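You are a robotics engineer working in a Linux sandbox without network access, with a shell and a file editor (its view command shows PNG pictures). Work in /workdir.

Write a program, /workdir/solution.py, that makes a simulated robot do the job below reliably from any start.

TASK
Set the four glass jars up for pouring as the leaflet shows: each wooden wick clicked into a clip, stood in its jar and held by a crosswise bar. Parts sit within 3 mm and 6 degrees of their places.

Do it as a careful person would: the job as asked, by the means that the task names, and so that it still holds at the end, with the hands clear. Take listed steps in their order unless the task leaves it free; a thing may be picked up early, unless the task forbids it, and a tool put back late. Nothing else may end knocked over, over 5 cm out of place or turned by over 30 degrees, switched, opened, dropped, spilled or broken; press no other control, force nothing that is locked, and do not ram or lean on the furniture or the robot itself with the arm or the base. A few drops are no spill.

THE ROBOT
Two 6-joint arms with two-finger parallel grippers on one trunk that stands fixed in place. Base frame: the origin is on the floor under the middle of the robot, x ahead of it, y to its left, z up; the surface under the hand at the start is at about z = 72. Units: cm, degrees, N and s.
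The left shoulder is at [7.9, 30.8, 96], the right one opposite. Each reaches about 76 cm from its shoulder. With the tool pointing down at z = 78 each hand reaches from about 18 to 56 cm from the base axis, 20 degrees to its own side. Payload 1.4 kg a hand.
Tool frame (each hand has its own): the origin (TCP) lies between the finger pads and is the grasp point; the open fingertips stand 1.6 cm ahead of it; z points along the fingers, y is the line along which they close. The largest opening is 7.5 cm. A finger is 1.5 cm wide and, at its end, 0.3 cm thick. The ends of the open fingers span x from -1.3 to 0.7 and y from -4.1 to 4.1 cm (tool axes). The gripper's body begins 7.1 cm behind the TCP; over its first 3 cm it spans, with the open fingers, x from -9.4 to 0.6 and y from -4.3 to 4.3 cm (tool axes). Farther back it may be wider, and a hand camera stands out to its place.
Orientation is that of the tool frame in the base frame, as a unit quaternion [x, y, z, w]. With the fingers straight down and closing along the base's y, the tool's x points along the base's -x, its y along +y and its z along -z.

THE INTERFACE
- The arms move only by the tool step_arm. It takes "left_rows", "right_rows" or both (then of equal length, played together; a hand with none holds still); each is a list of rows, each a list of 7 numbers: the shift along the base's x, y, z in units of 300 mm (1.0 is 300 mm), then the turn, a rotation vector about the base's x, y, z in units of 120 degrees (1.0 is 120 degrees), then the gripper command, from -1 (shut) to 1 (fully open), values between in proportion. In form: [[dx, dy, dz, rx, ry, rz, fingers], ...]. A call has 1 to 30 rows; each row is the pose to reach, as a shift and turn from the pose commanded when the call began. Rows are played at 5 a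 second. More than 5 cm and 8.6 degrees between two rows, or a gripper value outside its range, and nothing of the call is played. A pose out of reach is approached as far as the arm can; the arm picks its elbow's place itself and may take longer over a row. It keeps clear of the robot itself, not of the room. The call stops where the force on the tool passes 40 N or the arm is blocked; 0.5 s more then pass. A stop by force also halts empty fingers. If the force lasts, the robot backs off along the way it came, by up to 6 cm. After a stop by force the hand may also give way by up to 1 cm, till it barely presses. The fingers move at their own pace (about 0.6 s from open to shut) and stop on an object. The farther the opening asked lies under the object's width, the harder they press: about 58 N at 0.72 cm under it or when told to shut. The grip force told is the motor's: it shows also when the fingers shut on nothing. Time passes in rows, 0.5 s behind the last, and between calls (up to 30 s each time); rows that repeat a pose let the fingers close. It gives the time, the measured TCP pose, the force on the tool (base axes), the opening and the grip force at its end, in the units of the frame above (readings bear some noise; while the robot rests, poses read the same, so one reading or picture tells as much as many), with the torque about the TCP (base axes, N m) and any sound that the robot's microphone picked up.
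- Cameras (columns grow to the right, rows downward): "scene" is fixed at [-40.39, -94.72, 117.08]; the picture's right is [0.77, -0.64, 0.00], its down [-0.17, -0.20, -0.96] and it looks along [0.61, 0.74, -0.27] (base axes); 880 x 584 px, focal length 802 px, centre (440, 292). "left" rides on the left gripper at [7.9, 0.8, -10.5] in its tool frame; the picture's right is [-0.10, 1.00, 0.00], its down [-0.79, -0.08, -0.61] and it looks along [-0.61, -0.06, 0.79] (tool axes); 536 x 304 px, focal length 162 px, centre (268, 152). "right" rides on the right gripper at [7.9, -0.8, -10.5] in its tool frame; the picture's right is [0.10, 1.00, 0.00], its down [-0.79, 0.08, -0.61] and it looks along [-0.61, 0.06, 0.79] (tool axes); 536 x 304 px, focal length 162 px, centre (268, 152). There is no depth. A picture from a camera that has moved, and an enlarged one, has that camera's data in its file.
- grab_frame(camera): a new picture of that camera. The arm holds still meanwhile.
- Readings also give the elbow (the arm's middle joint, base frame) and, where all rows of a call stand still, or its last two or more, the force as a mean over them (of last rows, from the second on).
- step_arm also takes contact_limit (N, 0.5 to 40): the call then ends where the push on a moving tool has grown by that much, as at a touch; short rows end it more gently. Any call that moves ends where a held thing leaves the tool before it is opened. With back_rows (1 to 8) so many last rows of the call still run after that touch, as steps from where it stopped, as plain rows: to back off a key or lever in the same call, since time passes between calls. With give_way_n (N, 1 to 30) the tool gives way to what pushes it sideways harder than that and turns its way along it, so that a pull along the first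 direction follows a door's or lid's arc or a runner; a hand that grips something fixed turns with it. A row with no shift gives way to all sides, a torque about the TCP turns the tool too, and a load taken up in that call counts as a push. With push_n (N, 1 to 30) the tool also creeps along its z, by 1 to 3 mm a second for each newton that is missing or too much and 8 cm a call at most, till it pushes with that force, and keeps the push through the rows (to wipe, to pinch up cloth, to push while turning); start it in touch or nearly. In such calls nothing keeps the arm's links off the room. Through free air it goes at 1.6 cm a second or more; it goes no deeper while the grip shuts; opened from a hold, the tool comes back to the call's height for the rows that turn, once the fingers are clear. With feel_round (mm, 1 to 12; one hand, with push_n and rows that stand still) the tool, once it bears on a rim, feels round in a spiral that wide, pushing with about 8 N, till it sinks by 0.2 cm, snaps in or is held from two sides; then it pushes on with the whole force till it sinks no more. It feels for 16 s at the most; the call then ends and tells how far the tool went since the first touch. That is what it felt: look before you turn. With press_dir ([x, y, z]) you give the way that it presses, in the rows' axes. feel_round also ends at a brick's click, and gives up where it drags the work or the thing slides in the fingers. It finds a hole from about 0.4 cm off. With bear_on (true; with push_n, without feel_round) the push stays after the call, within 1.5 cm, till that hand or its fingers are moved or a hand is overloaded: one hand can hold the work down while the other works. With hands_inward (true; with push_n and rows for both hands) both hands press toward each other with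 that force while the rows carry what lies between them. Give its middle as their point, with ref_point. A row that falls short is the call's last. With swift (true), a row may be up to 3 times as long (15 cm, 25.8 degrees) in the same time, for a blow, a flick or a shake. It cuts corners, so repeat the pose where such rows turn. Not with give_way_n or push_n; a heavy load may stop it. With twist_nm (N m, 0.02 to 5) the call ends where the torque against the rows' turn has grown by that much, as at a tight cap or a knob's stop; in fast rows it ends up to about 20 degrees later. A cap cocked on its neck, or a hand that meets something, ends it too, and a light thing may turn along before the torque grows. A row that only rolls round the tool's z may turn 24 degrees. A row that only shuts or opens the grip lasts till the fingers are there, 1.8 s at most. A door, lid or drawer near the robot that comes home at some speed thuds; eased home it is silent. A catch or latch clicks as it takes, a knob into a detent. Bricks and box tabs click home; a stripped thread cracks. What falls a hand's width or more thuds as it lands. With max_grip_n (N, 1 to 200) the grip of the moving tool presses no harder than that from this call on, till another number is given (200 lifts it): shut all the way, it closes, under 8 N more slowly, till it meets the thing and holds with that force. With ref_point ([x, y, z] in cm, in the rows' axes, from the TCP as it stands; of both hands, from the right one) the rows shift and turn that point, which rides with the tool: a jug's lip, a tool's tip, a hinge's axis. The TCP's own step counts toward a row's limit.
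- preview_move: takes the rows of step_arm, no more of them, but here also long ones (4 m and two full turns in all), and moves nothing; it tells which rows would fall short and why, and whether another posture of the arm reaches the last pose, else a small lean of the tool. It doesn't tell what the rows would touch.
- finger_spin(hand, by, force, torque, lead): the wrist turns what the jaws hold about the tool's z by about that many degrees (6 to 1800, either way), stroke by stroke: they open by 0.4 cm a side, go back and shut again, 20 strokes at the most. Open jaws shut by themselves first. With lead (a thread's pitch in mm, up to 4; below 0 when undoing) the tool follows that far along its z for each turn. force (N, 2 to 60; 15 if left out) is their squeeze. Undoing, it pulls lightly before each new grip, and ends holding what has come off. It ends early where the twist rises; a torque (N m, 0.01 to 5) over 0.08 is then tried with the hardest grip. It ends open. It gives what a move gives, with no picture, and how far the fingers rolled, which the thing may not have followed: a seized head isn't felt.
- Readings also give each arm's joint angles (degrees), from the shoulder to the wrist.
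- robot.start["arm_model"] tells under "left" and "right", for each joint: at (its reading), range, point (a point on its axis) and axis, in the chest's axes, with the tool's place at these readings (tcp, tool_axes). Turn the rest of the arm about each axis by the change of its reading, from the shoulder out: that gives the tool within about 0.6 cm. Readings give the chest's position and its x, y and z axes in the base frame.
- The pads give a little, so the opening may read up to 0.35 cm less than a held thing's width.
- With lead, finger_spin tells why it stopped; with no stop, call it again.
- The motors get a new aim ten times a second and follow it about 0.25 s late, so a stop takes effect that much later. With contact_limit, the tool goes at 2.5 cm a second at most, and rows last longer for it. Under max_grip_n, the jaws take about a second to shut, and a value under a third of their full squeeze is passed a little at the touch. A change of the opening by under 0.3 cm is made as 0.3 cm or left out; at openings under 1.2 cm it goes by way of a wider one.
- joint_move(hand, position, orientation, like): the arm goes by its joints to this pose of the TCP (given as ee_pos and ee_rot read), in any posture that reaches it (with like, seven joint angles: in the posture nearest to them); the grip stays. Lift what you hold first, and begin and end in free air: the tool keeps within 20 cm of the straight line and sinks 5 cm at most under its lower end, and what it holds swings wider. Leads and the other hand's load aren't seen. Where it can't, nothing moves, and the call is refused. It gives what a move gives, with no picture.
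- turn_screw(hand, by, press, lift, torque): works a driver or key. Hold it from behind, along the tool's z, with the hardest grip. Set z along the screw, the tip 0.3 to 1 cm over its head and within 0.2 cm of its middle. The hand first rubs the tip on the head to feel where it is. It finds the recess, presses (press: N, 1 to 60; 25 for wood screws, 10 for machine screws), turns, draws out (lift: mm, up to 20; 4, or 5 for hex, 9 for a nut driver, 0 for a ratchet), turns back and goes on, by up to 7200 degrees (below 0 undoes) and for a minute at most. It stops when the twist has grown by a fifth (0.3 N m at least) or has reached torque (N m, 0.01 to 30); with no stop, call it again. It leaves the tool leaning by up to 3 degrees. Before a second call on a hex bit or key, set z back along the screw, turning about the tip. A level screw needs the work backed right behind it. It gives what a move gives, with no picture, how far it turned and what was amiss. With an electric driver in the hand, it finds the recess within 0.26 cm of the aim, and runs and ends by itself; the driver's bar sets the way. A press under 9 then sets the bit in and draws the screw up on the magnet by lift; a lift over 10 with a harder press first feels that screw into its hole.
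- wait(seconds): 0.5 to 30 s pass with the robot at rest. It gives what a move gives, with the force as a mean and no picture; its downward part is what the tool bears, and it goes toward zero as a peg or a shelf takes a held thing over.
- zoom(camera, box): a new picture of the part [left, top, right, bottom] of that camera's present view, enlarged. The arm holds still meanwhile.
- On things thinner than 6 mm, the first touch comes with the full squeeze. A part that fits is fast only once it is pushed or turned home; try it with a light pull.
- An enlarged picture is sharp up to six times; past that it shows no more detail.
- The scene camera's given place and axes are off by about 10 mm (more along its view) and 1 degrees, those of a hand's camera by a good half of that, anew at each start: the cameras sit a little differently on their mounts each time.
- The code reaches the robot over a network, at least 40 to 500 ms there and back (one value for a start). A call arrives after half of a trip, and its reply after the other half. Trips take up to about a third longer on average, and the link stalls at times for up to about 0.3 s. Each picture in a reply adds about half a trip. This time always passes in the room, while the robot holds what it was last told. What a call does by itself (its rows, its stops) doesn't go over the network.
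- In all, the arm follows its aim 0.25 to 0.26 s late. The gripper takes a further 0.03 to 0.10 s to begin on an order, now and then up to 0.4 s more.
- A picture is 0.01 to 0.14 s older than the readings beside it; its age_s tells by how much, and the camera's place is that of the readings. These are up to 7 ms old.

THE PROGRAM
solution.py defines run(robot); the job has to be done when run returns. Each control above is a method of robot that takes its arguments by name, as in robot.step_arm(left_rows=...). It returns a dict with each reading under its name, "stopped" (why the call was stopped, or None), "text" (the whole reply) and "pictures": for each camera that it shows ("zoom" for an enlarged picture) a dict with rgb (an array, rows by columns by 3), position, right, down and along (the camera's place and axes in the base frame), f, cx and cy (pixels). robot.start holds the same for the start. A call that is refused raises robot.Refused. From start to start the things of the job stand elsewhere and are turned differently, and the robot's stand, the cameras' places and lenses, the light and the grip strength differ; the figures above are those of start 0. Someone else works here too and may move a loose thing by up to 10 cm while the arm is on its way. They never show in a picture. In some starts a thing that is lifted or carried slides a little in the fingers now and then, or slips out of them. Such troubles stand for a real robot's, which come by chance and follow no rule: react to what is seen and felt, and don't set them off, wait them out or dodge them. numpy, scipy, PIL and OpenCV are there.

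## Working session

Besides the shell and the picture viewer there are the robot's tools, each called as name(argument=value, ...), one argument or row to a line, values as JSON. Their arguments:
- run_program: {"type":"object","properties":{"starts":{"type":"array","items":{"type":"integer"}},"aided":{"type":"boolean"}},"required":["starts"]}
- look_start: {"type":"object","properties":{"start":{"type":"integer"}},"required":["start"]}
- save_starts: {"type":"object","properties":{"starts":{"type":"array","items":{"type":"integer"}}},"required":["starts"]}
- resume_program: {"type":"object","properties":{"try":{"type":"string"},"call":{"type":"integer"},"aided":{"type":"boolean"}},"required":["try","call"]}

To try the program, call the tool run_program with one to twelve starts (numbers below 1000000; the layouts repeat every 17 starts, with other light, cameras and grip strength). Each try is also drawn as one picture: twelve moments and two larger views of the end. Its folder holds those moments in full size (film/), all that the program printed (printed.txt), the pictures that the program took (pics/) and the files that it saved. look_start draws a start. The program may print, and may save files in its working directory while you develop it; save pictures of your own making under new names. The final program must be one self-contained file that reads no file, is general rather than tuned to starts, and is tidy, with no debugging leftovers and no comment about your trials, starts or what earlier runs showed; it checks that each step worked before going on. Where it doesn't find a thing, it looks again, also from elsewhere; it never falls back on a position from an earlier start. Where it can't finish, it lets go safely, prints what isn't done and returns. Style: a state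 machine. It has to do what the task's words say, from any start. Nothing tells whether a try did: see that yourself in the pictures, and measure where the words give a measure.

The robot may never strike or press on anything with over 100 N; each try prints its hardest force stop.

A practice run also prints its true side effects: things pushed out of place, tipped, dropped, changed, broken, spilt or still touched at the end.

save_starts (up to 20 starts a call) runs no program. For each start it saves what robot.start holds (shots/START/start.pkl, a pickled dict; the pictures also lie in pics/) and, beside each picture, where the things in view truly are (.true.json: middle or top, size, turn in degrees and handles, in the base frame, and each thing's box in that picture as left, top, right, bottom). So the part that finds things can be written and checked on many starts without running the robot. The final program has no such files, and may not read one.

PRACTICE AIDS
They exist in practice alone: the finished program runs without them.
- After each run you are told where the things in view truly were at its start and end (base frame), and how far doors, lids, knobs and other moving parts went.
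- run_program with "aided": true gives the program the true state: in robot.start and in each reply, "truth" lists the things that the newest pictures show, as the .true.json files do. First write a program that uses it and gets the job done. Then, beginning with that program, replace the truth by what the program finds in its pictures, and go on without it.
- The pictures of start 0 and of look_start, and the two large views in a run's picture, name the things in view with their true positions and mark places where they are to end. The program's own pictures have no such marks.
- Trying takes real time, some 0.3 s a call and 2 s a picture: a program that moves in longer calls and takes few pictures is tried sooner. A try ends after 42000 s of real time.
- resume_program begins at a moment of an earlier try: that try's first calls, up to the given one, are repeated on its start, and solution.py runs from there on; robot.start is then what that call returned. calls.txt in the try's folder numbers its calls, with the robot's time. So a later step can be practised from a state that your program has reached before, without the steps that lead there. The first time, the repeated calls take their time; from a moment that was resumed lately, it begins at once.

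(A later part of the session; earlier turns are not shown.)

View /workdir/v/a.jpg

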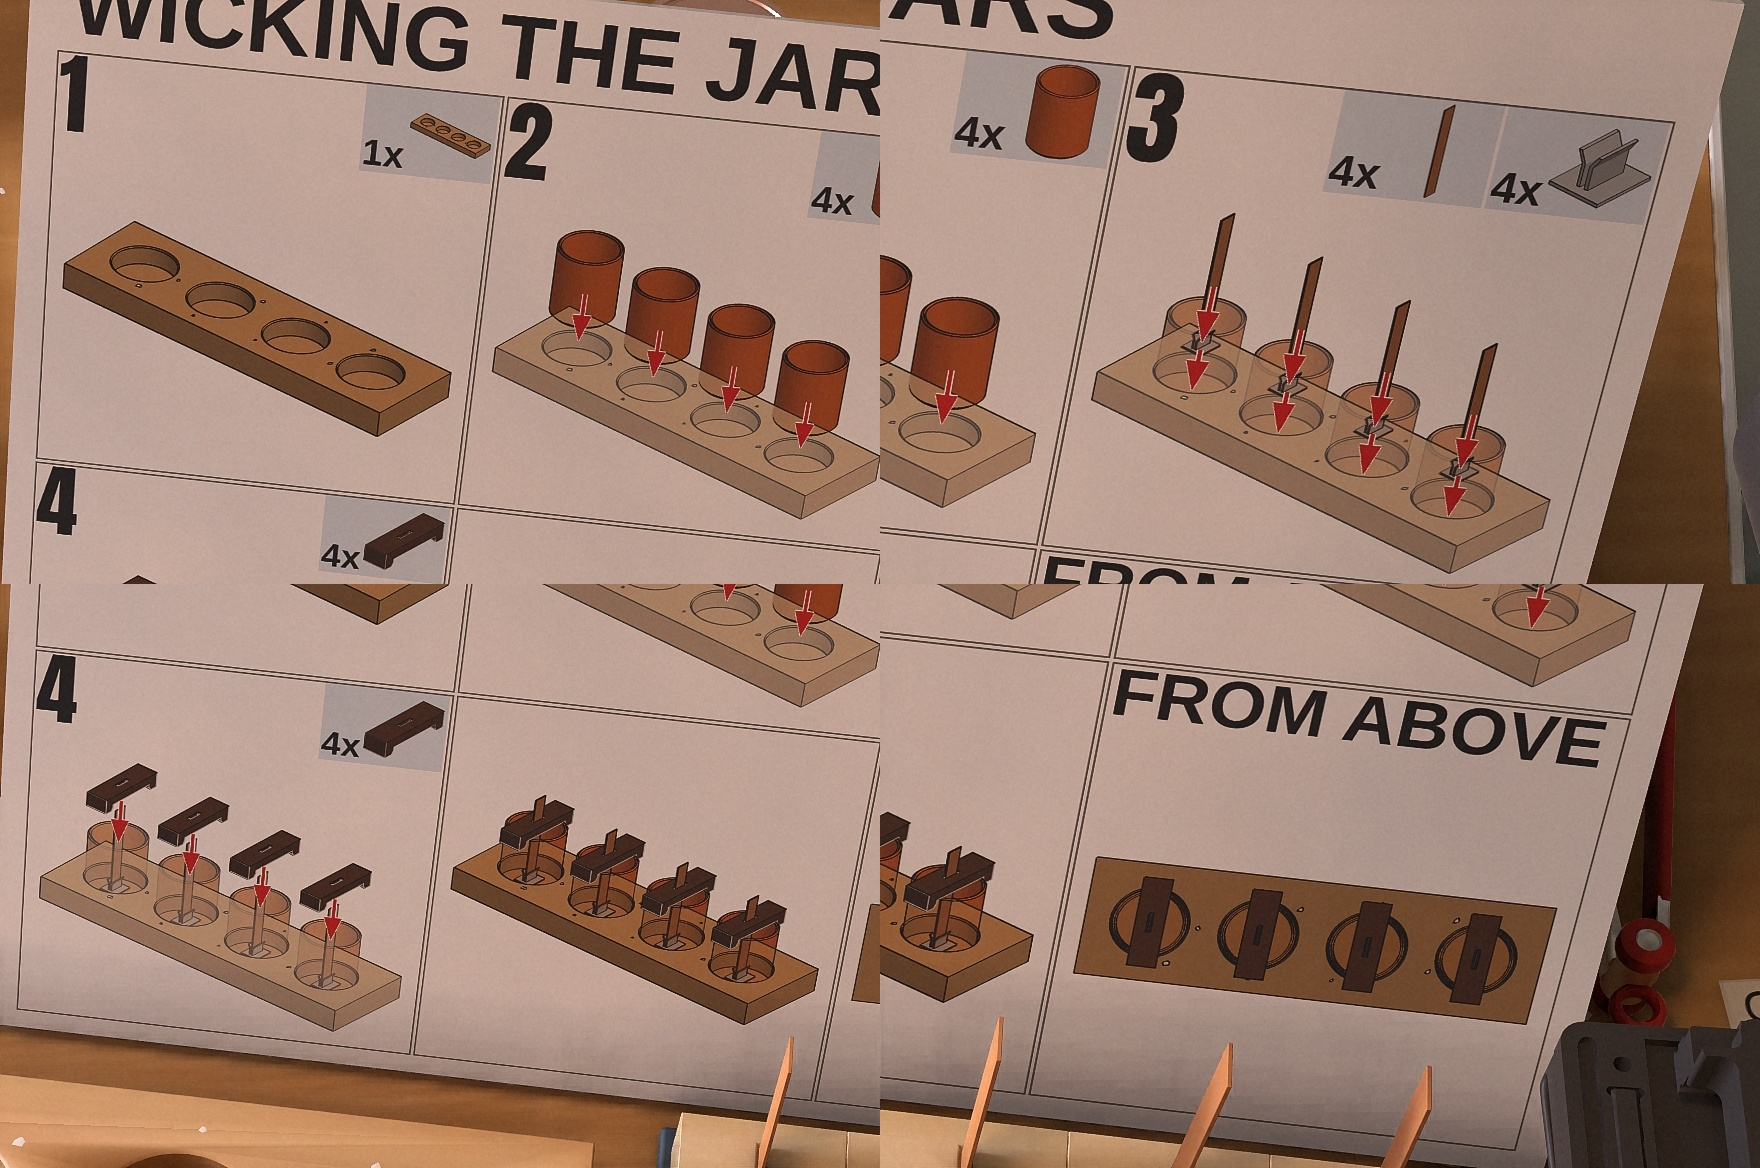

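View /workdir/v/b.jpg

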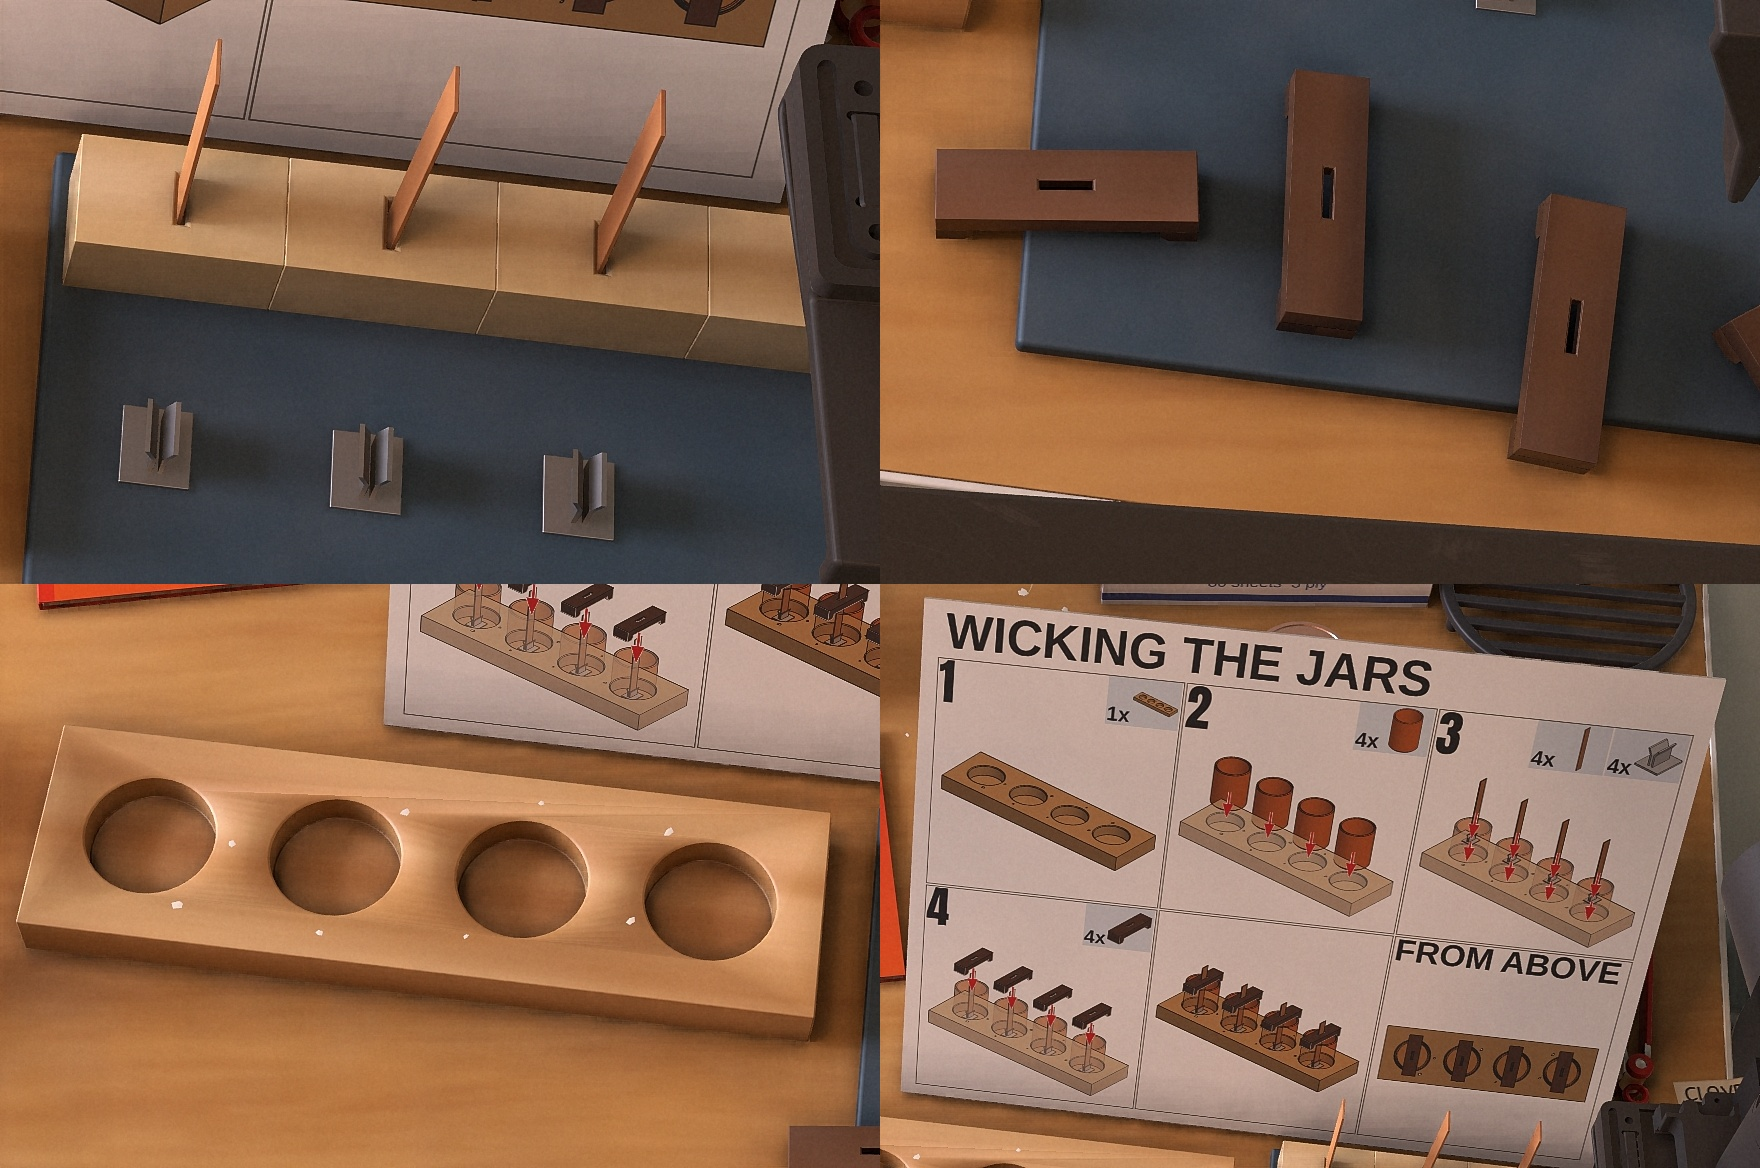

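```bash
cd /workdir
cat > solution.py <<'E'
import numpy as np, cv2, time
from scipy.spatial.transform import Rotation as Rot
def run(robot):
    r=robot.start
    p0=np.array(r['right_ee_pos'])
    def st(d,n=3,**k):
        t=time.time()
        rows=[[d[0]/30*min(1,(i+1)/n),d[1]/30*min(1,(i+1)/n),d[2]/30*min(1,(i+1)/n),0,0,0,1] for i in range(n)]
        r=robot.step_arm(right_rows=rows,**k)
        return r,time.time()-t
    cmd=np.zeros(3)
    r,t=st([0,0,0]); print(r['text'],list(r.keys()),list(r['pictures'].keys()),t)
    seq=[[5,0,-5]]+[[0,0,0]]*2+[[0.1,0,0]]*6+[[-0.1,0,0]]*12+[[0,0.1,0]]*8+[[0,-0.1,0]]*12+[[0,0,0.1]]*10+[[0,0,-0.1]]*12
    for d in seq:
        cmd+=d
        r,t=st(d)
        print(np.round(cmd,2),np.round(np.array(r['right_ee_pos'])-p0,2),np.round(Rot.from_quat(r['right_ee_rot']).as_euler('xyz',degrees=True),1),r['right_joint angles'],r['right_contact_force'],r['clock'],round(t,2))
E
```

```text
(no output)
```

run_program(
  starts=[7],
)

```text
start 7: the program ran to its end; ended at 78 s after 64 calls; force stops 0; side effects: none; picture: runs/004_start7/film.png
truly, at the start (base frame, cm): pouring jig middle [49.4, 11.1, 73.4], turned -90.0 degrees; glass jar middle [41.9, 48.6, 75.8], turned -90.0 degrees; wick clip middle [48.0, -11.4, 73.4], turned 0.0 degrees; centring bar middle [39.1, -9.4, 73.2], turned -86.0 degrees; glass jar middle [43.3, 41.1, 75.8], turned 106.0 degrees; wick clip middle [48.0, -16.8, 73.4], turned 0.0 degrees; centring bar middle [39.7, -16.8, 73.6], turned 0.0 degrees; glass jar middle [51.1, 39.4, 75.8], turned -90.0 degrees; wick clip middle [48.0, -22.2, 73.4], turned 0.0 degrees; centring bar middle [36.8, -24.0, 73.2], turned -5.0 degrees; glass jar middle [51.1, 48.6, 75.8],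 turned -90.0 degrees; wick clip middle [49.7, -32.3, 72.6], turned -81.0 degrees; centring bar middle [34.9, -31.3, 73.2], turned -145.0 degrees; wooden wick middle [54.0, -11.3, 77.5], turned 0.0 degrees; wooden wick middle [54.0, -16.9, 77.5], turned 0.0 degrees; wooden wick middle [54.0, -22.1, 77.5], turned 0.0 degrees
truly, at the end (base frame, cm): pouring jig middle [49.4, 11.1, 73.4], turned -90.0 degrees; glass jar middle [41.9, 48.6, 75.8], turned -90.0 degrees; wick clip middle [48.0, -11.4, 73.4], turned 0.0 degrees; centring bar middle [39.1, -9.4, 73.2], turned -86.0 degrees; glass jar middle [43.3, 41.1, 75.8], turned 106.0 degrees; wick clip middle [48.0, -16.8, 73.4], turned 0.0 degrees; centring bar middle [39.7, -16.8, 73.6], turned 0.0 degrees; glass jar middle [51.1, 39.4, 75.8], turned -90.0 degrees; wick clip middle [48.0, -22.2, 73.4], turned 0.0 degrees; centring bar middle [36.8, -24.0, 73.2], turned -5.0 degrees; glass jar middle [51.1, 48.6, 75.8], turned -90.0 degrees; wick clip middle [49.7, -32.3, 72.6], turned -81.0 degrees; centring bar middle [34.9, -31.3, 73.2], turned -145.0 degrees; wooden wick middle [54.0, -11.3, 77.5], turned 0.0 degrees; wooden wick middle [54.0, -16.9, 77.5], turned 0.0 degrees; wooden wick middle [54.0, -22.1, 77.5], turned 0.0 degrees
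5.28] [ 179.8   -1.1 -179.9] [8.7, 16.3, 0.0, 90.8, 74.0, 89.6, 8.6] [4.9, 1.5, -0.4] 55.0 0.75
[ 4.4 -0.4 -4.6] [ 4.39 -0.18 -5.27] [ 179.8   -1.1 -179.9] [8.7, 16.3, 0.0, 90.8, 74.1, 89.6, 8.6] [3.6, 2.4, -0.8] 56.2 0.93
[ 4.4 -0.4 -4.5] [ 4.38 -0.18 -5.25] [ 179.8   -1.1 -179.9] [8.7, 16.3, 0.0, 90.8, 74.1, 89.6, 8.6] [3.4, 1.1, -1.0] 57.5 0.83
[ 4.4 -0.4 -4.4] [ 4.37 -0.19 -5.24] [ 179.8   -1.1 -179.9] [8.7, 16.3, 0.0, 90.8, 74.1, 89.6, 8.6] [2.7, 1.1, -1.6] 58.7 0.73
[ 4.4 -0.4 -4.3] [ 4.3  -0.21 -5.22] [ 179.8   -1.5 -179.9] [8.6, 16.3, 0.0, 90.8, 74.4, 89.6, 8.6] [0.3, 1.2, -3.3] 59.9 0.72
[ 4.4 -0.4 -4.2] [ 4.27 -0.22 -5.19] [ 179.8   -1.5 -179.9] [8.6, 16.2, 0.0, 90.7, 74.5, 89.6, 8.6] [0.6, 0.2, -3.2] 61.1 0.79
[ 4.4 -0.4 -4.1] [ 4.15 -0.26 -5.15] [ 179.9   -1.7 -180. ] [8.6, 16.2, 0.0, 90.7, 74.8, 89.6, 8.6] [0.7, 1.0, -3.7] 62.3 1.1
[ 4.4 -0.4 -4. ] [ 4.11 -0.28 -5.11] [ 179.9   -1.8 -180. ] [8.6, 16.2, 0.0, 90.6, 74.9, 89.6, 8.6] [-2.4, 0.4, -4.1] 63.6 0.9
[ 4.4 -0.4 -4.1] [ 4.14 -0.24 -5.09] [ 179.9   -1.7 -180. ] [8.6, 16.2, 0.0, 90.5, 74.9, 89.6, 8.6] [-1.1, 0.2, -4.0] 64.8 0.8
[ 4.4 -0.4 -4.2] [ 4.16 -0.24 -5.08] [ 179.9   -1.7 -180. ] [8.6, 16.2, 0.0, 90.5, 74.9, 89.6, 8.6] [0.4, 0.9, -3.6] 66.0 0.76
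[ 4.4 -0.4 -4.3] [ 4.19 -0.24 -5.07] [ 179.8   -1.6 -180. ] [8.6, 16.2, 0.0, 90.5, 74.9, 89.6, 8.6] [3.0, 1.1, -1.2] 67.2 0.78
[ 4.4 -0.4 -4.4] [ 4.2  -0.27 -5.06] [ 179.8   -1.6 -180. ] [8.6, 16.2, 0.0, 90.5, 74.9, 89.6, 8.6] [2.2, 0.6, -0.6] 68.4 0.99
[ 4.4 -0.4 -4.5] [ 4.21 -0.27 -5.06] [ 179.8   -1.5 -180. ] [8.6, 16.2, 0.0, 90.5, 74.8, 89.6, 8.6] [2.8, 0.7, -1.5] 69.7 0.87
[ 4.4 -0.4 -4.6] [ 4.23 -0.27 -5.06] [ 179.8   -1.5 -180. ] [8.6, 16.2, 0.0, 90.5, 74.8, 89.6, 8.5] [3.9, 1.8, 0.3] 70.9 0.91
[ 4.4 -0.4 -4.7] [ 4.24 -0.28 -5.06] [ 179.8   -1.5 -180. ] [8.5, 16.2, 0.0, 90.5, 74.7, 89.6, 8.5] [4.2, 1.8, 0.3] 72.1 0.89
[ 4.4 -0.4 -4.8] [ 4.31 -0.28 -5.07] [ 179.8   -1.3 -180. ] [8.5, 16.2, 0.0, 90.5, 74.6, 89.6, 8.5] [4.5, 0.7, 1.4] 73.3 0.9
[ 4.4 -0.4 -4.9] [ 4.44 -0.23 -5.09] [ 179.8   -1.  -180. ] [8.6, 16.1, 0.0, 90.5, 74.3, 89.6, 8.6] [5.9, 2.1, 1.3] 74.5 1.07
[ 4.4 -0.4 -5. ] [ 4.53 -0.25 -5.11] [ 179.7   -0.8 -180. ] [8.5, 16.1, 0.0, 90.6, 74.0, 89.6, 8.5] [6.7, 2.2, 2.0] 75.8 0.69
[ 4.4 -0.4 -5.1] [ 4.54 -0.24 -5.22] [ 179.7   -0.7 -180. ] [8.5, 16.1, 0.0, 90.8, 73.8, 89.6, 8.5] [6.4, 1.5, 2.5] 77.0 0.76
[ 4.4 -0.4 -5.2] [ 4.56 -0.24 -5.23] [ 179.7   -0.7 -180. ] [8.5, 16.1, 0.0, 90.8, 73.7, 89.6, 8.5] [5.9, 2.0, 3.3] 78.2 0.78
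```

```bash
cd /workdir; cat runs/004_start7/printed.txt | cut -c1-260; ls runs/004_start7/pics | head -20; ls runs/004_start7/pics | wc -l; head -5 runs/004_start7/calls.txt
```

```text
clock: 1.2
left_ee_pos: [29.53, 40.49, 99.97]
left_ee_rot: [-0.006, 1.0, 0.003, -0.014]
left_contact_force: [-0.4, 0.6, -0.1]
left_mean force: [-0.14, -0.02, 0.05]
left_ft_torque: [0.05, 0.0, 0.02]
left_width: 7.51
left_grip_force: 0.0
left_joint angles: [-20.2, 7.0, 0.0, 92.9, 81.4, 90.9, -19.5]
left_elbow: [10.91, 31.81, 122.22]
right_ee_pos: [30.92, -24.59, 101.21]
right_ee_rot: [-0.004, 1.0, 0.004, 0.0]
right_contact_force: [-0.1, 0.2, -0.5]
right_mean force: [0.0, -0.2, 0.01]
right_ft_torque: [0.0, -0.03, 0.0]
right_width: 7.51
right_grip_force: 0.0
right_joint angles: [10.3, 5.9, 0.0, 91.0, 83.0, 89.6, 9.9]
right_elbow: [10.7, -29.2, 122.31]
right joints allow a turn about the tool's z of: [110.0, -130.0]
chest position: [-0.01, 0.02, 96.0]
chest axes: [[1.0, 0.0, 0.0], [0.0, 1.0, 0.0], [0.0, 0.0, 1.0]] ['stopped', 'text', 'clock', 'left_ee_pos', 'left_ee_rot', 'left_contact_force', 'left_mean force', 'left_ft_torque', 'left_width', 'left_grip_force', 'left_joint angles', 'left_elbow', 'right_ee_
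[ 5.  0. -5.] [ 3.97  0.05 -4.94] [ 179.8   -1.4 -180. ] [9.1, 15.6, 0.0, 90.9, 74.8, 89.6, 9.2] [-7.8, 0.5, -4.2] 2.4 0.94
[ 5.  0. -5.] [ 4.21  0.06 -4.92] [ 179.7   -0.9 -179.9] [9.1, 15.6, 0.0, 90.7, 74.5, 89.6, 9.0] [-8.0, 0.2, -2.7] 3.6 0.9
[ 5.  0. -5.] [ 4.23  0.06 -4.92] [ 179.7   -0.9 -179.9] [9.1, 15.7, 0.0, 90.7, 74.5, 89.6, 9.0] [-7.2, -0.2, -2.6] 4.9 0.87
[ 5.1  0.  -5. ] [ 4.38  0.07 -4.82] [ 179.7   -0.6 -179.9] [9.1, 15.7, 0.0, 90.4, 74.4, 89.6, 9.0] [-7.7, 0.7, -2.6] 6.1 0.94
[ 5.2  0.  -5. ] [ 4.4   0.07 -4.82] [ 179.7   -0.6 -179.9] [9.1, 15.7, 0.0, 90.4, 74.4, 89.6, 9.0] [-7.1, -0.5, -3.3] 7.3 1.11
[ 5.3  0.  -5. ] [ 4.53  0.09 -4.89] [ 179.7   -0.6 -180. ] [9.1, 16.1, 0.0, 90.0, 74.4, 89.6, 9.0] [-7.5, -0.1, -3.3] 8.5 0.91
[ 5.4  0.  -5. ] [ 4.63  0.11 -4.83] [ 179.7   -0.5 -180. ] [9.1, 16.2, 0.0, 89.8, 74.4, 89.6, 9.0] [-9.3, -0.4, -3.5] 9.8 0.88
[ 5.5  0.  -5. ] [ 4.83  0.13 -4.85] [ 179.7   -0.3 -180. ] [9.1, 16.6, 0.0, 89.3, 74.4, 89.6, 9.0] [-8.5, -0.4, -3.4] 11.0 2.02
[ 5.6  0.  -5. ] [ 4.93  0.12 -4.85] [ 179.5   -0.3 -180. ] [9.0, 16.7, 0.0, 89.1, 74.4, 89.6, 9.0] [-8.2, -0.7, -3.7] 12.2 0.96
[ 5.5  0.  -5. ] [ 4.95  0.12 -4.84] [ 179.5   -0.3 -180. ] [9.0, 16.7, 0.0, 89.1, 74.4, 89.6, 9.0] [-7.4, -0.3, -3.4] 13.5 1.19
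[ 5.4  0.  -5. ] [ 4.98  0.12 -4.83] [ 179.5   -0.2 -180. ] [9.0, 16.7, 0.0, 89.0, 74.4, 89.6, 9.0] [-6.2, 0.0, -2.0] 14.7 0.84
[ 5.3  0.  -5. ] [ 5.    0.13 -4.81] [ 179.5   -0.2 -180. ] [9.0, 16.7, 0.0, 89.0, 74.4, 89.6, 9.0] [-2.2, 1.5, 0.0] 15.9 0.99
[ 5.2  0.  -5. ] [ 5.01  0.12 -4.8 ] [ 179.5   -0.2 -180. ] [9.0, 16.7, 0.0, 89.0, 74.4, 89.6, 9.0] [-0.1, 0.1, 0.0] 17.2 0.86
[ 5.1  0.  -5. ] [ 5.01  0.12 -4.8 ] [ 179.5   -0.2 -180. ] [9.0, 16.7, 0.0, 89.0, 74.4, 89.6, 9.0] [0.7, 1.5, 2.0] 18.4 0.73
[ 5.  0. -5.] [ 5.01  0.14 -4.79] [ 1.795e+02 -1.000e-01 -1.800e+02] [9.0, 16.7, 0.0, 89.0, 74.4, 89.6, 9.0] [2.7, 1.3, 1.6] 19.6 1.0
[ 4.9  0.  -5. ] [ 5.01  0.15 -4.79] [ 1.795e+02 -1.000e-01 -1.800e+02] [9.0, 16.7, 0.0, 89.0, 74.4, 89.6, 9.0] [4.0, 2.0, 2.7] 20.8 0.78
[ 4.8  0.  -5. ] [ 4.91  0.13 -4.88] [ 179.7   -0.3 -180. ] [9.0, 16.7, 0.0, 89.3, 74.3, 89.6, 9.0] [6.0, 1.7, 2.6] 22.1 0.91
[ 4.7  0.  -5. ] [ 4.85  0.14 -4.97] [ 179.7   -0.5 -180. ] [9.0, 16.7, 0.0, 89.5, 74.3, 89.6, 9.0] [5.6, 1.1, 2.9] 23.3 0.94
[ 4.6  0.  -5. ] [ 4.76  0.1  -5.04] [ 179.7   -0.7 -180. ] [9.0, 16.6, 0.0, 89.7, 74.3, 89.6, 9.0] [6.9, 1.4, 2.9] 24.5 0.85
[ 4.5  0.  -5. ] [ 4.67  0.09 -5.11] [ 179.7   -0.8 -180. ] [9.0, 16.6, 0.0, 89.9, 74.2, 89.6, 9.0] [6.5, 1.2, 2.9] 25.7 1.05
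[ 4.4  0.  -5. ] [ 4.52  0.11 -5.29] [ 179.8   -1.1 -179.9] [9.1, 16.6, 0.0, 90.4, 74.1, 89.6, 9.0] [8.3, 1.2, 1.9] 26.9 0.8
[ 4.4  0.1 -5. ] [ 4.52  0.12 -5.3 ] [ 179.8   -1.1 -179.9] [9.1, 16.6, 0.0, 90.4, 74.0, 89.6, 9.0] [8.1, 1.1, 1.0] 28.2 0.78
[ 4.4  0.2 -5. ] [ 4.5  0.2 -5.3] [ 179.8   -1.1 -179.8] [9.3, 16.6, 0.0, 90.5, 74.0, 89.6, 9.1] [8.2, 0.7, 2.3] 29.4 0.76
[ 4.4  0.3 -5. ] [ 4.49  0.21 -5.31] [ 179.8   -1.1 -179.8] [9.3, 16.6, 0.0, 90.5, 74.0, 89.6, 9.1] [6.4, 0.3, 1.8] 30.6 0.76
[ 4.4  0.4 -5. ] [ 4.49  0.24 -5.3 ] [ 179.8   -1.1 -179.7] [9.4, 16.6, 0.0, 90.5, 74.0, 89.6, 9.1] [6.9, 0.0, 2.2] 31.8 1.0
[ 4.4  0.5 -5. ] [ 4.47  0.31 -5.3 ] [ 179.8   -1.1 -179.5] [9.5, 16.6, 0.0, 90.5, 74.0, 89.6, 9.1] [5.8, -0.7, 0.8] 33.0 0.82
[ 4.4  0.6 -5. ] [ 4.46  0.37 -5.3 ] [ 179.8   -1.1 -179.5] [9.6, 16.5, 0.0, 90.5, 74.0, 89.6, 9.1] [5.3, -0.4, 0.8] 34.3 0.74
[ 4.4  0.7 -5. ] [ 4.45  0.45 -5.31] [ 179.8   -1.1 -179.4] [9.7, 16.5, 0.0, 90.6, 74.0, 89.6, 9.2] [5.8, -0.3, 1.9] 35.5 0.81
[ 4.4  0.8 -5. ] [ 4.42  0.49 -5.31] [ 179.8   -1.1 -179.3] [9.9, 16.5, 0.0, 90.6, 74.0, 89.6, 9.2] [5.5, -0.5, 1.0] 36.7 0.76
[ 4.4  0.7 -5. ] [ 4.41  0.49 -5.31] [ 179.8   -1.1 -179.3] [9.9, 16.5, 0.0, 90.6, 74.0, 89.6, 9.2] [4.8, -0.5, 1.1] 37.9 1.0
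[ 4.4  0.6 -5. ] [ 4.41  0.48 -5.31] [ 179.8   -1.1 -179.3] [9.9, 16.5, 0.0, 90.6, 74.0, 89.6, 9.1] [5.6, 0.9, 1.9] 39.1 0.78
[ 4.4  0.5 -5. ] [ 4.39  0.45 -5.34] [ 179.8   -1.1 -179.4] [9.8, 16.5, 0.0, 90.6, 74.0, 89.6, 9.1] [6.0, 0.8, 2.5] 40.4 0.71
[ 4.4  0.4 -5. ] [ 4.39  0.42 -5.34] [ 179.8   -1.1 -179.4] [9.7, 16.5, 0.0, 90.6, 74.0, 89.6, 9.1] [5.7, 1.1, 0.9] 41.6 0.81
[ 4.4  0.3 -5. ] [ 4.43  0.36 -5.28] [ 179.8   -1.1 -179.4] [9.6, 16.5, 0.0, 90.6, 74.0, 89.6, 9.1] [6.9, 1.7, 1.4] 42.8 0.76
[ 4.4  0.2 -5. ] [ 4.42  0.33 -5.28] [ 179.8   -1.1 -179.4] [9.6, 16.4, 0.0, 90.7, 74.0, 89.6, 9.1] [5.6, 1.0, 2.0] 44.0 0.98
[ 4.4  0.1 -5. ] [ 4.41  0.29 -5.29] [ 179.8   -1.1 -179.4] [9.5, 16.4, 0.0, 90.7, 74.0, 89.6, 9.0] [5.4, 0.7, 1.4] 45.2 0.78
[ 4.4  0.  -5. ] [ 4.43  0.24 -5.29] [ 179.8   -1.1 -179.7] [9.4, 16.4, 0.0, 90.7, 73.9, 89.6, 9.0] [7.7, 1.9, 2.8] 46.5 0.7
[ 4.4 -0.1 -5. ] [ 4.44  0.18 -5.32] [ 179.8   -1.1 -179.7] [9.3, 16.4, 0.0, 90.7, 73.9, 89.6, 9.0] [7.3, 3.7, 2.7] 47.7 0.83
[ 4.4 -0.2 -5. ] [ 4.45  0.05 -5.34] [ 179.8   -1.1 -179.9] [9.0, 16.4, 0.0, 90.7, 73.9, 89.6, 8.9] [8.0, 2.2, 3.1] 48.9 0.8
[ 4.4 -0.3 -5. ] [ 4.44  0.03 -5.34] [ 179.8   -1.1 -179.9] [9.0, 16.4, 0.0, 90.8, 73.9, 89.6, 8.9] [8.1, 2.4, 2.9] 50.1 1.09
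[ 4.4 -0.4 -5. ] [ 4.47 -0.13 -5.33] [ 179.8   -1.1 -179.9] [8.7, 16.4, 0.0, 90.8, 73.9, 89.6, 8.7] [7.1, 2.0, 2.4] 51.4 0.84
[ 4.4 -0.4 -4.9] [ 4.45 -0.13 -5.33] [ 179.8   -1.1 -179.9] [8.7, 16.3, 0.0, 90.8, 73.9, 89.6, 8.7] [7.1, 2.3, 1.8] 52.6 0.76
[ 4.4 -0.4 -4.8] [ 4.42 -0.14 -5.32] [ 179.8   -1.1 -179.9] [8.7, 16.3, 0.0, 90.8, 74.0, 89.6, 8.7] [4.0, 1.4, -0.1] 53.8 0.78
[ 4.4 -0.4 -4.7] [ 4.4  -0.18 -5.28] [ 179.8   -1.1 -179.9] [8.7, 16.3, 0.0, 90.8, 74.0, 89.6, 8.6] [4.9, 1.5, -0.4] 55.0 0.75
[ 4.4 -0.4 -4.6] [ 4.39 -0.18 -5.27] [ 179.8   -1.1 -179.9] [8.7, 16.3, 0.0, 90.8, 74.1, 89.6, 8.6] [3.6, 2.4, -0.8] 56.2 0.93
[ 4.4 -0.4 -4.5] [ 4.38 -0.18 -5.25] [ 179.8   -1.1 -179.9] [8.7, 16.3, 0.0, 90.8, 74.1, 89.6, 8.6] [3.4, 1.1, -1.0] 57.5 0.83
[ 4.4 -0.4 -4.4] [ 4.37 -0.19 -5.24] [ 179.8   -1.1 -179.9] [8.7, 16.3, 0.0, 90.8, 74.1, 89.6, 8.6] [2.7, 1.1, -1.6] 58.7 0.73
[ 4.4 -0.4 -4.3] [ 4.3  -0.21 -5.22] [ 179.8   -1.5 -179.9] [8.6, 16.3, 0.0, 90.8, 74.4, 89.6, 8.6] [0.3, 1.2, -3.3] 59.9 0.72
[ 4.4 -0.4 -4.2] [ 4.27 -0.22 -5.19] [ 179.8   -1.5 -179.9] [8.6, 16.2, 0.0, 90.7, 74.5, 89.6, 8.6] [0.6, 0.2, -3.2] 61.1 0.79
[ 4.4 -0.4 -4.1] [ 4.15 -0.26 -5.15] [ 179.9   -1.7 -180. ] [8.6, 16.2, 0.0, 90.7, 74.8, 89.6, 8.6] [0.7, 1.0, -3.7] 62.3 1.1
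[ 4.4 -0.4 -4. ] [ 4.11 -0.28 -5.11] [ 179.9   -1.8 -180. ] [8.6, 16.2, 0.0, 90.6, 74.9, 89.6, 8.6] [-2.4, 0.4, -4.1] 63.6 0.9
[ 4.4 -0.4 -4.1] [ 4.14 -0.24 -5.09] [ 179.9   -1.7 -180. ] [8.6, 16.2, 0.0, 90.5, 74.9, 89.6, 8.6] [-1.1, 0.2, -4.0] 64.8 0.8
[ 4.4 -0.4 -4.2] [ 4.16 -0.24 -5.08] [ 179.9   -1.7 -180. ] [8.6, 16.2, 0.0, 90.5, 74.9, 89.6, 8.6] [0.4, 0.9, -3.6] 66.0 0.76
[ 4.4 -0.4 -4.3] [ 4.19 -0.24 -5.07] [ 179.8   -1.6 -180. ] [8.6, 16.2, 0.0, 90.5, 74.9, 89.6, 8.6] [3.0, 1.1, -1.2] 67.2 0.78
[ 4.4 -0.4 -4.4] [ 4.2  -0.27 -5.06] [ 179.8   -1.6 -180. ] [8.6, 16.2, 0.0, 90.5, 74.9, 89.6, 8.6] [2.2, 0.6, -0.6] 68.4 0.99
[ 4.4 -0.4 -4.5] [ 4.21 -0.27 -5.06] [ 179.8   -1.5 -180. ] [8.6, 16.2, 0.0, 90.5, 74.8, 89.6, 8.6] [2.8, 0.7, -1.5] 69.7 0.87
[ 4.4 -0.4 -4.6] [ 4.23 -0.27 -5.06] [ 179.8   -1.5 -180. ] [8.6, 16.2, 0.0, 90.5, 74.8, 89.6, 8.5] [3.9, 1.8, 0.3] 70.9 0.91
[ 4.4 -0.4 -4.7] [ 4.24 -0.28 -5.06] [ 179.8   -1.5 -180. ] [8.5, 16.2, 0.0, 90.5, 74.7, 89.6, 8.5] [4.2, 1.8, 0.3] 72.1 0.89
[ 4.4 -0.4 -4.8] [ 4.31 -0.28 -5.07] [ 179.8   -1.3 -180. ] [8.5, 16.2, 0.0, 90.5, 74.6, 89.6, 8.5] [4.5, 0.7, 1.4] 73.3 0.9
[ 4.4 -0.4 -4.9] [ 4.44 -0.23 -5.09] [ 179.8   -1.  -180. ] [8.6, 16.1, 0.0, 90.5, 74.3, 89.6, 8.6] [5.9, 2.1, 1.3] 74.5 1.07
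[ 4.4 -0.4 -5. ] [ 4.53 -0.25 -5.11] [ 179.7   -0.8 -180. ] [8.5, 16.1, 0.0, 90.6, 74.0, 89.6, 8.5] [6.7, 2.2, 2.0] 75.8 0.69
[ 4.4 -0.4 -5.1] [ 4.54 -0.24 -5.22] [ 179.7   -0.7 -180. ] [8.5, 16.1, 0.0, 90.8, 73.8, 89.6, 8.5] [6.4, 1.5, 2.5] 77.0 0.76
[ 4.4 -0.4 -5.2] [ 4.56 -0.24 -5.23] [ 179.7   -0.7 -180. ] [8.5, 16.1, 0.0, 90.8, 73.7, 89.6, 8.5] [5.9, 2.0, 3.3] 78.2 0.78
000_left.json
000_left.png
000_right.json
000_right.png
000_scene.json
000_scene.png
6
1 1.2 s step_arm
2 2.4 s step_arm
3 3.6 s step_arm
4 4.9 s step_arm
5 6.1 s step_arm
```

```bash
cd /workdir
mkdir -p src; cat > src/geo.py <<'E'
import math
import cv2
import numpy as np
from scipy import ndimage
from scipy.spatial.transform import Rotation

X, Y, Z = np.eye(3)


def unit(v):
    v = np.asarray(v, float)
    return v / max(np.linalg.norm(v), 1e-12)


def rot(vector):
    """Rotation matrix of a rotation vector (radians)."""
    return cv2.Rodrigues(np.asarray(vector, float))[0]


def rot_vector(matrix):
    return Rotation.from_matrix(matrix).as_rotvec()


def turn(axis, degrees):
    return rot(np.asarray(axis, float) * math.radians(degrees))


def pose(rotation=None, place=(0, 0, 0)):
    result = np.eye(4)
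    if rotation is not None:
        result[:3, :3] = rotation
    result[:3, 3] = place
    return result


def shift(x, y, z):
    return pose(None, (x, y, z))


def inverse(t):
    return pose(t[:3, :3].T, -t[:3, :3].T @ t[:3, 3])


def apply(t, points):
    return np.asarray(points, float) @ t[:3, :3].T + t[:3, 3]


def gap(a, b):
    """Shift (cm) and turn (radians) from pose a to pose b, in the outer axes."""
    return np.r_[b[:3, 3] - a[:3, 3], rot_vector(b[:3, :3] @ a[:3, :3].T)]


def moved(t, step):
    return pose(rot(step[3:]) @ t[:3, :3], t[:3, 3] + step[:3])


def heading(t):
    return math.degrees(math.atan2(t[1, 0], t[0, 0]))


def wrap(angle, period=360.0):
    return (angle + period / 2) % period - period / 2


DOWN = np.diag([-1.0, 1.0, -1.0])


def tool_axes(yaw=0.0, lean=0.0):
    """Fingers down, leaning outward by lean about their closing line, then turned by yaw."""
    return turn(Z, yaw) @ turn(Y, -lean) @ DOWN


class Chain:
    """Kinematics of one arm, in the base frame; angles in radians."""
    USED = [0, 1, 3, 4, 5, 6]

    def __init__(self, start, side):
        model = start["arm_model"][side]
        chest = pose(np.array(start["chest axes"], float).T, start["chest position"])
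        self.home = np.radians(model["at"])[self.USED]
        self.limits = np.radians(model["range"])[self.USED]
        self.points = apply(chest, np.array(model["point"])[self.USED])
        self.axes = np.array([unit(chest[:3, :3] @ model["axis"][i]) for i in self.USED])
        axes = Rotation.from_matrix(np.array(model["tool_axes"]).T).as_matrix()
        self.tool = chest @ pose(axes, model["tcp"])
        self.tool[:3, :3] = Rotation.from_matrix(self.tool[:3, :3]).as_matrix()

    def state(self, q):
        """Tool pose, Jacobian and the joints' places at the angles q."""
        r, p = np.eye(3), np.zeros(3)
        axes, points = np.empty((6, 3)), np.empty((6, 3))
        for i in range(6):
            axes[i], points[i] = r @ self.axes[i], r @ self.points[i] + p
            r = r @ rot(self.axes[i] * (q[i] - self.home[i]))
            p = points[i] - r @ self.points[i]
        tool = pose(r, p) @ self.tool
        return tool, np.vstack([np.cross(axes, tool[:3, 3] - points).T, axes.T]), points

    def forward(self, q):
        return self.state(q)[0]

    def solve(self, goal, q):
        """Joint angles near q for the goal pose, and what is left over (cm)."""
        q = np.array(q, float)
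        weight = np.array([1, 1, 1, 20, 20, 20.0])
        for _ in range(40):
            tool, jacobian, _ = self.state(q)
            error = gap(tool, goal) * weight
            left = np.linalg.norm(error)
            if left < 1e-4:
                break
            j = jacobian * weight[:, None]
            step = np.linalg.solve(j.T @ j + np.eye(6) * min(left, 4.0), j.T @ error)
            step *= min(1.0, 0.4 / max(np.abs(step).max(), 1e-9))
            q = np.clip(q + step, self.limits[:, 0], self.limits[:, 1])
            if np.abs(step).max() < 1e-5:
                break
        return q, left
E
cat > src/t_ident.py <<'E'

import pickle
def run(robot):
    rng=np.random.default_rng(0)
    log=[]
    ch={s:Chain(robot.start,s) for s in ('left','right')}
    def rd(r,s): return pose(Rotation.from_quat(r[s+'_ee_rot']).as_matrix(), r[s+'_ee_pos'])
    cmd={};q={}
    for base in [((42,-20,88),(42,25,88),15),((50,-12,86),(46,8,88),30)]:
        for s,p in (('right',base[0]),('left',base[1])):
            T=pose(tool_axes(0,base[2]),p)
            r=robot.joint_move(hand=s,position=list(p),orientation=list(Rotation.from_matrix(T[:3,:3]).as_quat()))
            print(r['text'][-600:])
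            cmd[s]=T
            q[s]=ch[s].solve(T,ch[s].home)[0]
            print(s,np.degrees(q[s]),r[s+'_joint angles'])
        q0={s:q[s].copy() for s in q}
        print(robot.preview_move(right_rows=[[0.1,0,0,0,0,0,1],[1,0,0,0,0,0,1]])['text'])
        for k in range(40):
            args={}
            amp=[2.0,1.2,0.7,1.5][k%4]
            qn={s:q0[s]+np.radians(rng.uniform(-amp,amp,6))*[1,1,1,1.5,2,2] for s in q}
            for s in q:
                rows=[]
                for a in (0.5,1,1,1):
                    T=ch[s].forward(q[s]+(qn[s]-q[s])*a); g=gap(cmd[s],T)
                    rows.append(list(g[:3]/30)+list(np.degrees(g[3:])/120)+[1])
                args[s+'_rows']=rows; cmd[s]=T
            r=robot.step_arm(**args)
            q=qn
            log.append((dict(q),{a:b for a,b in r.items() if a not in('pictures',)}))
    pickle.dump((robot.start['arm_model'],robot.start['chest axes'],robot.start['chest position'],log),open('ident.pkl','wb'))
E
cat > build.sh <<'E'
#!/bin/bash
cd /workdir; : > solution.py; for p in "$@"; do cat src/$p.py >> solution.py; done; python3 -m py_compile solution.py
E
chmod +x build.sh; ./build.sh geo t_ident
```

```text
(no output)
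```

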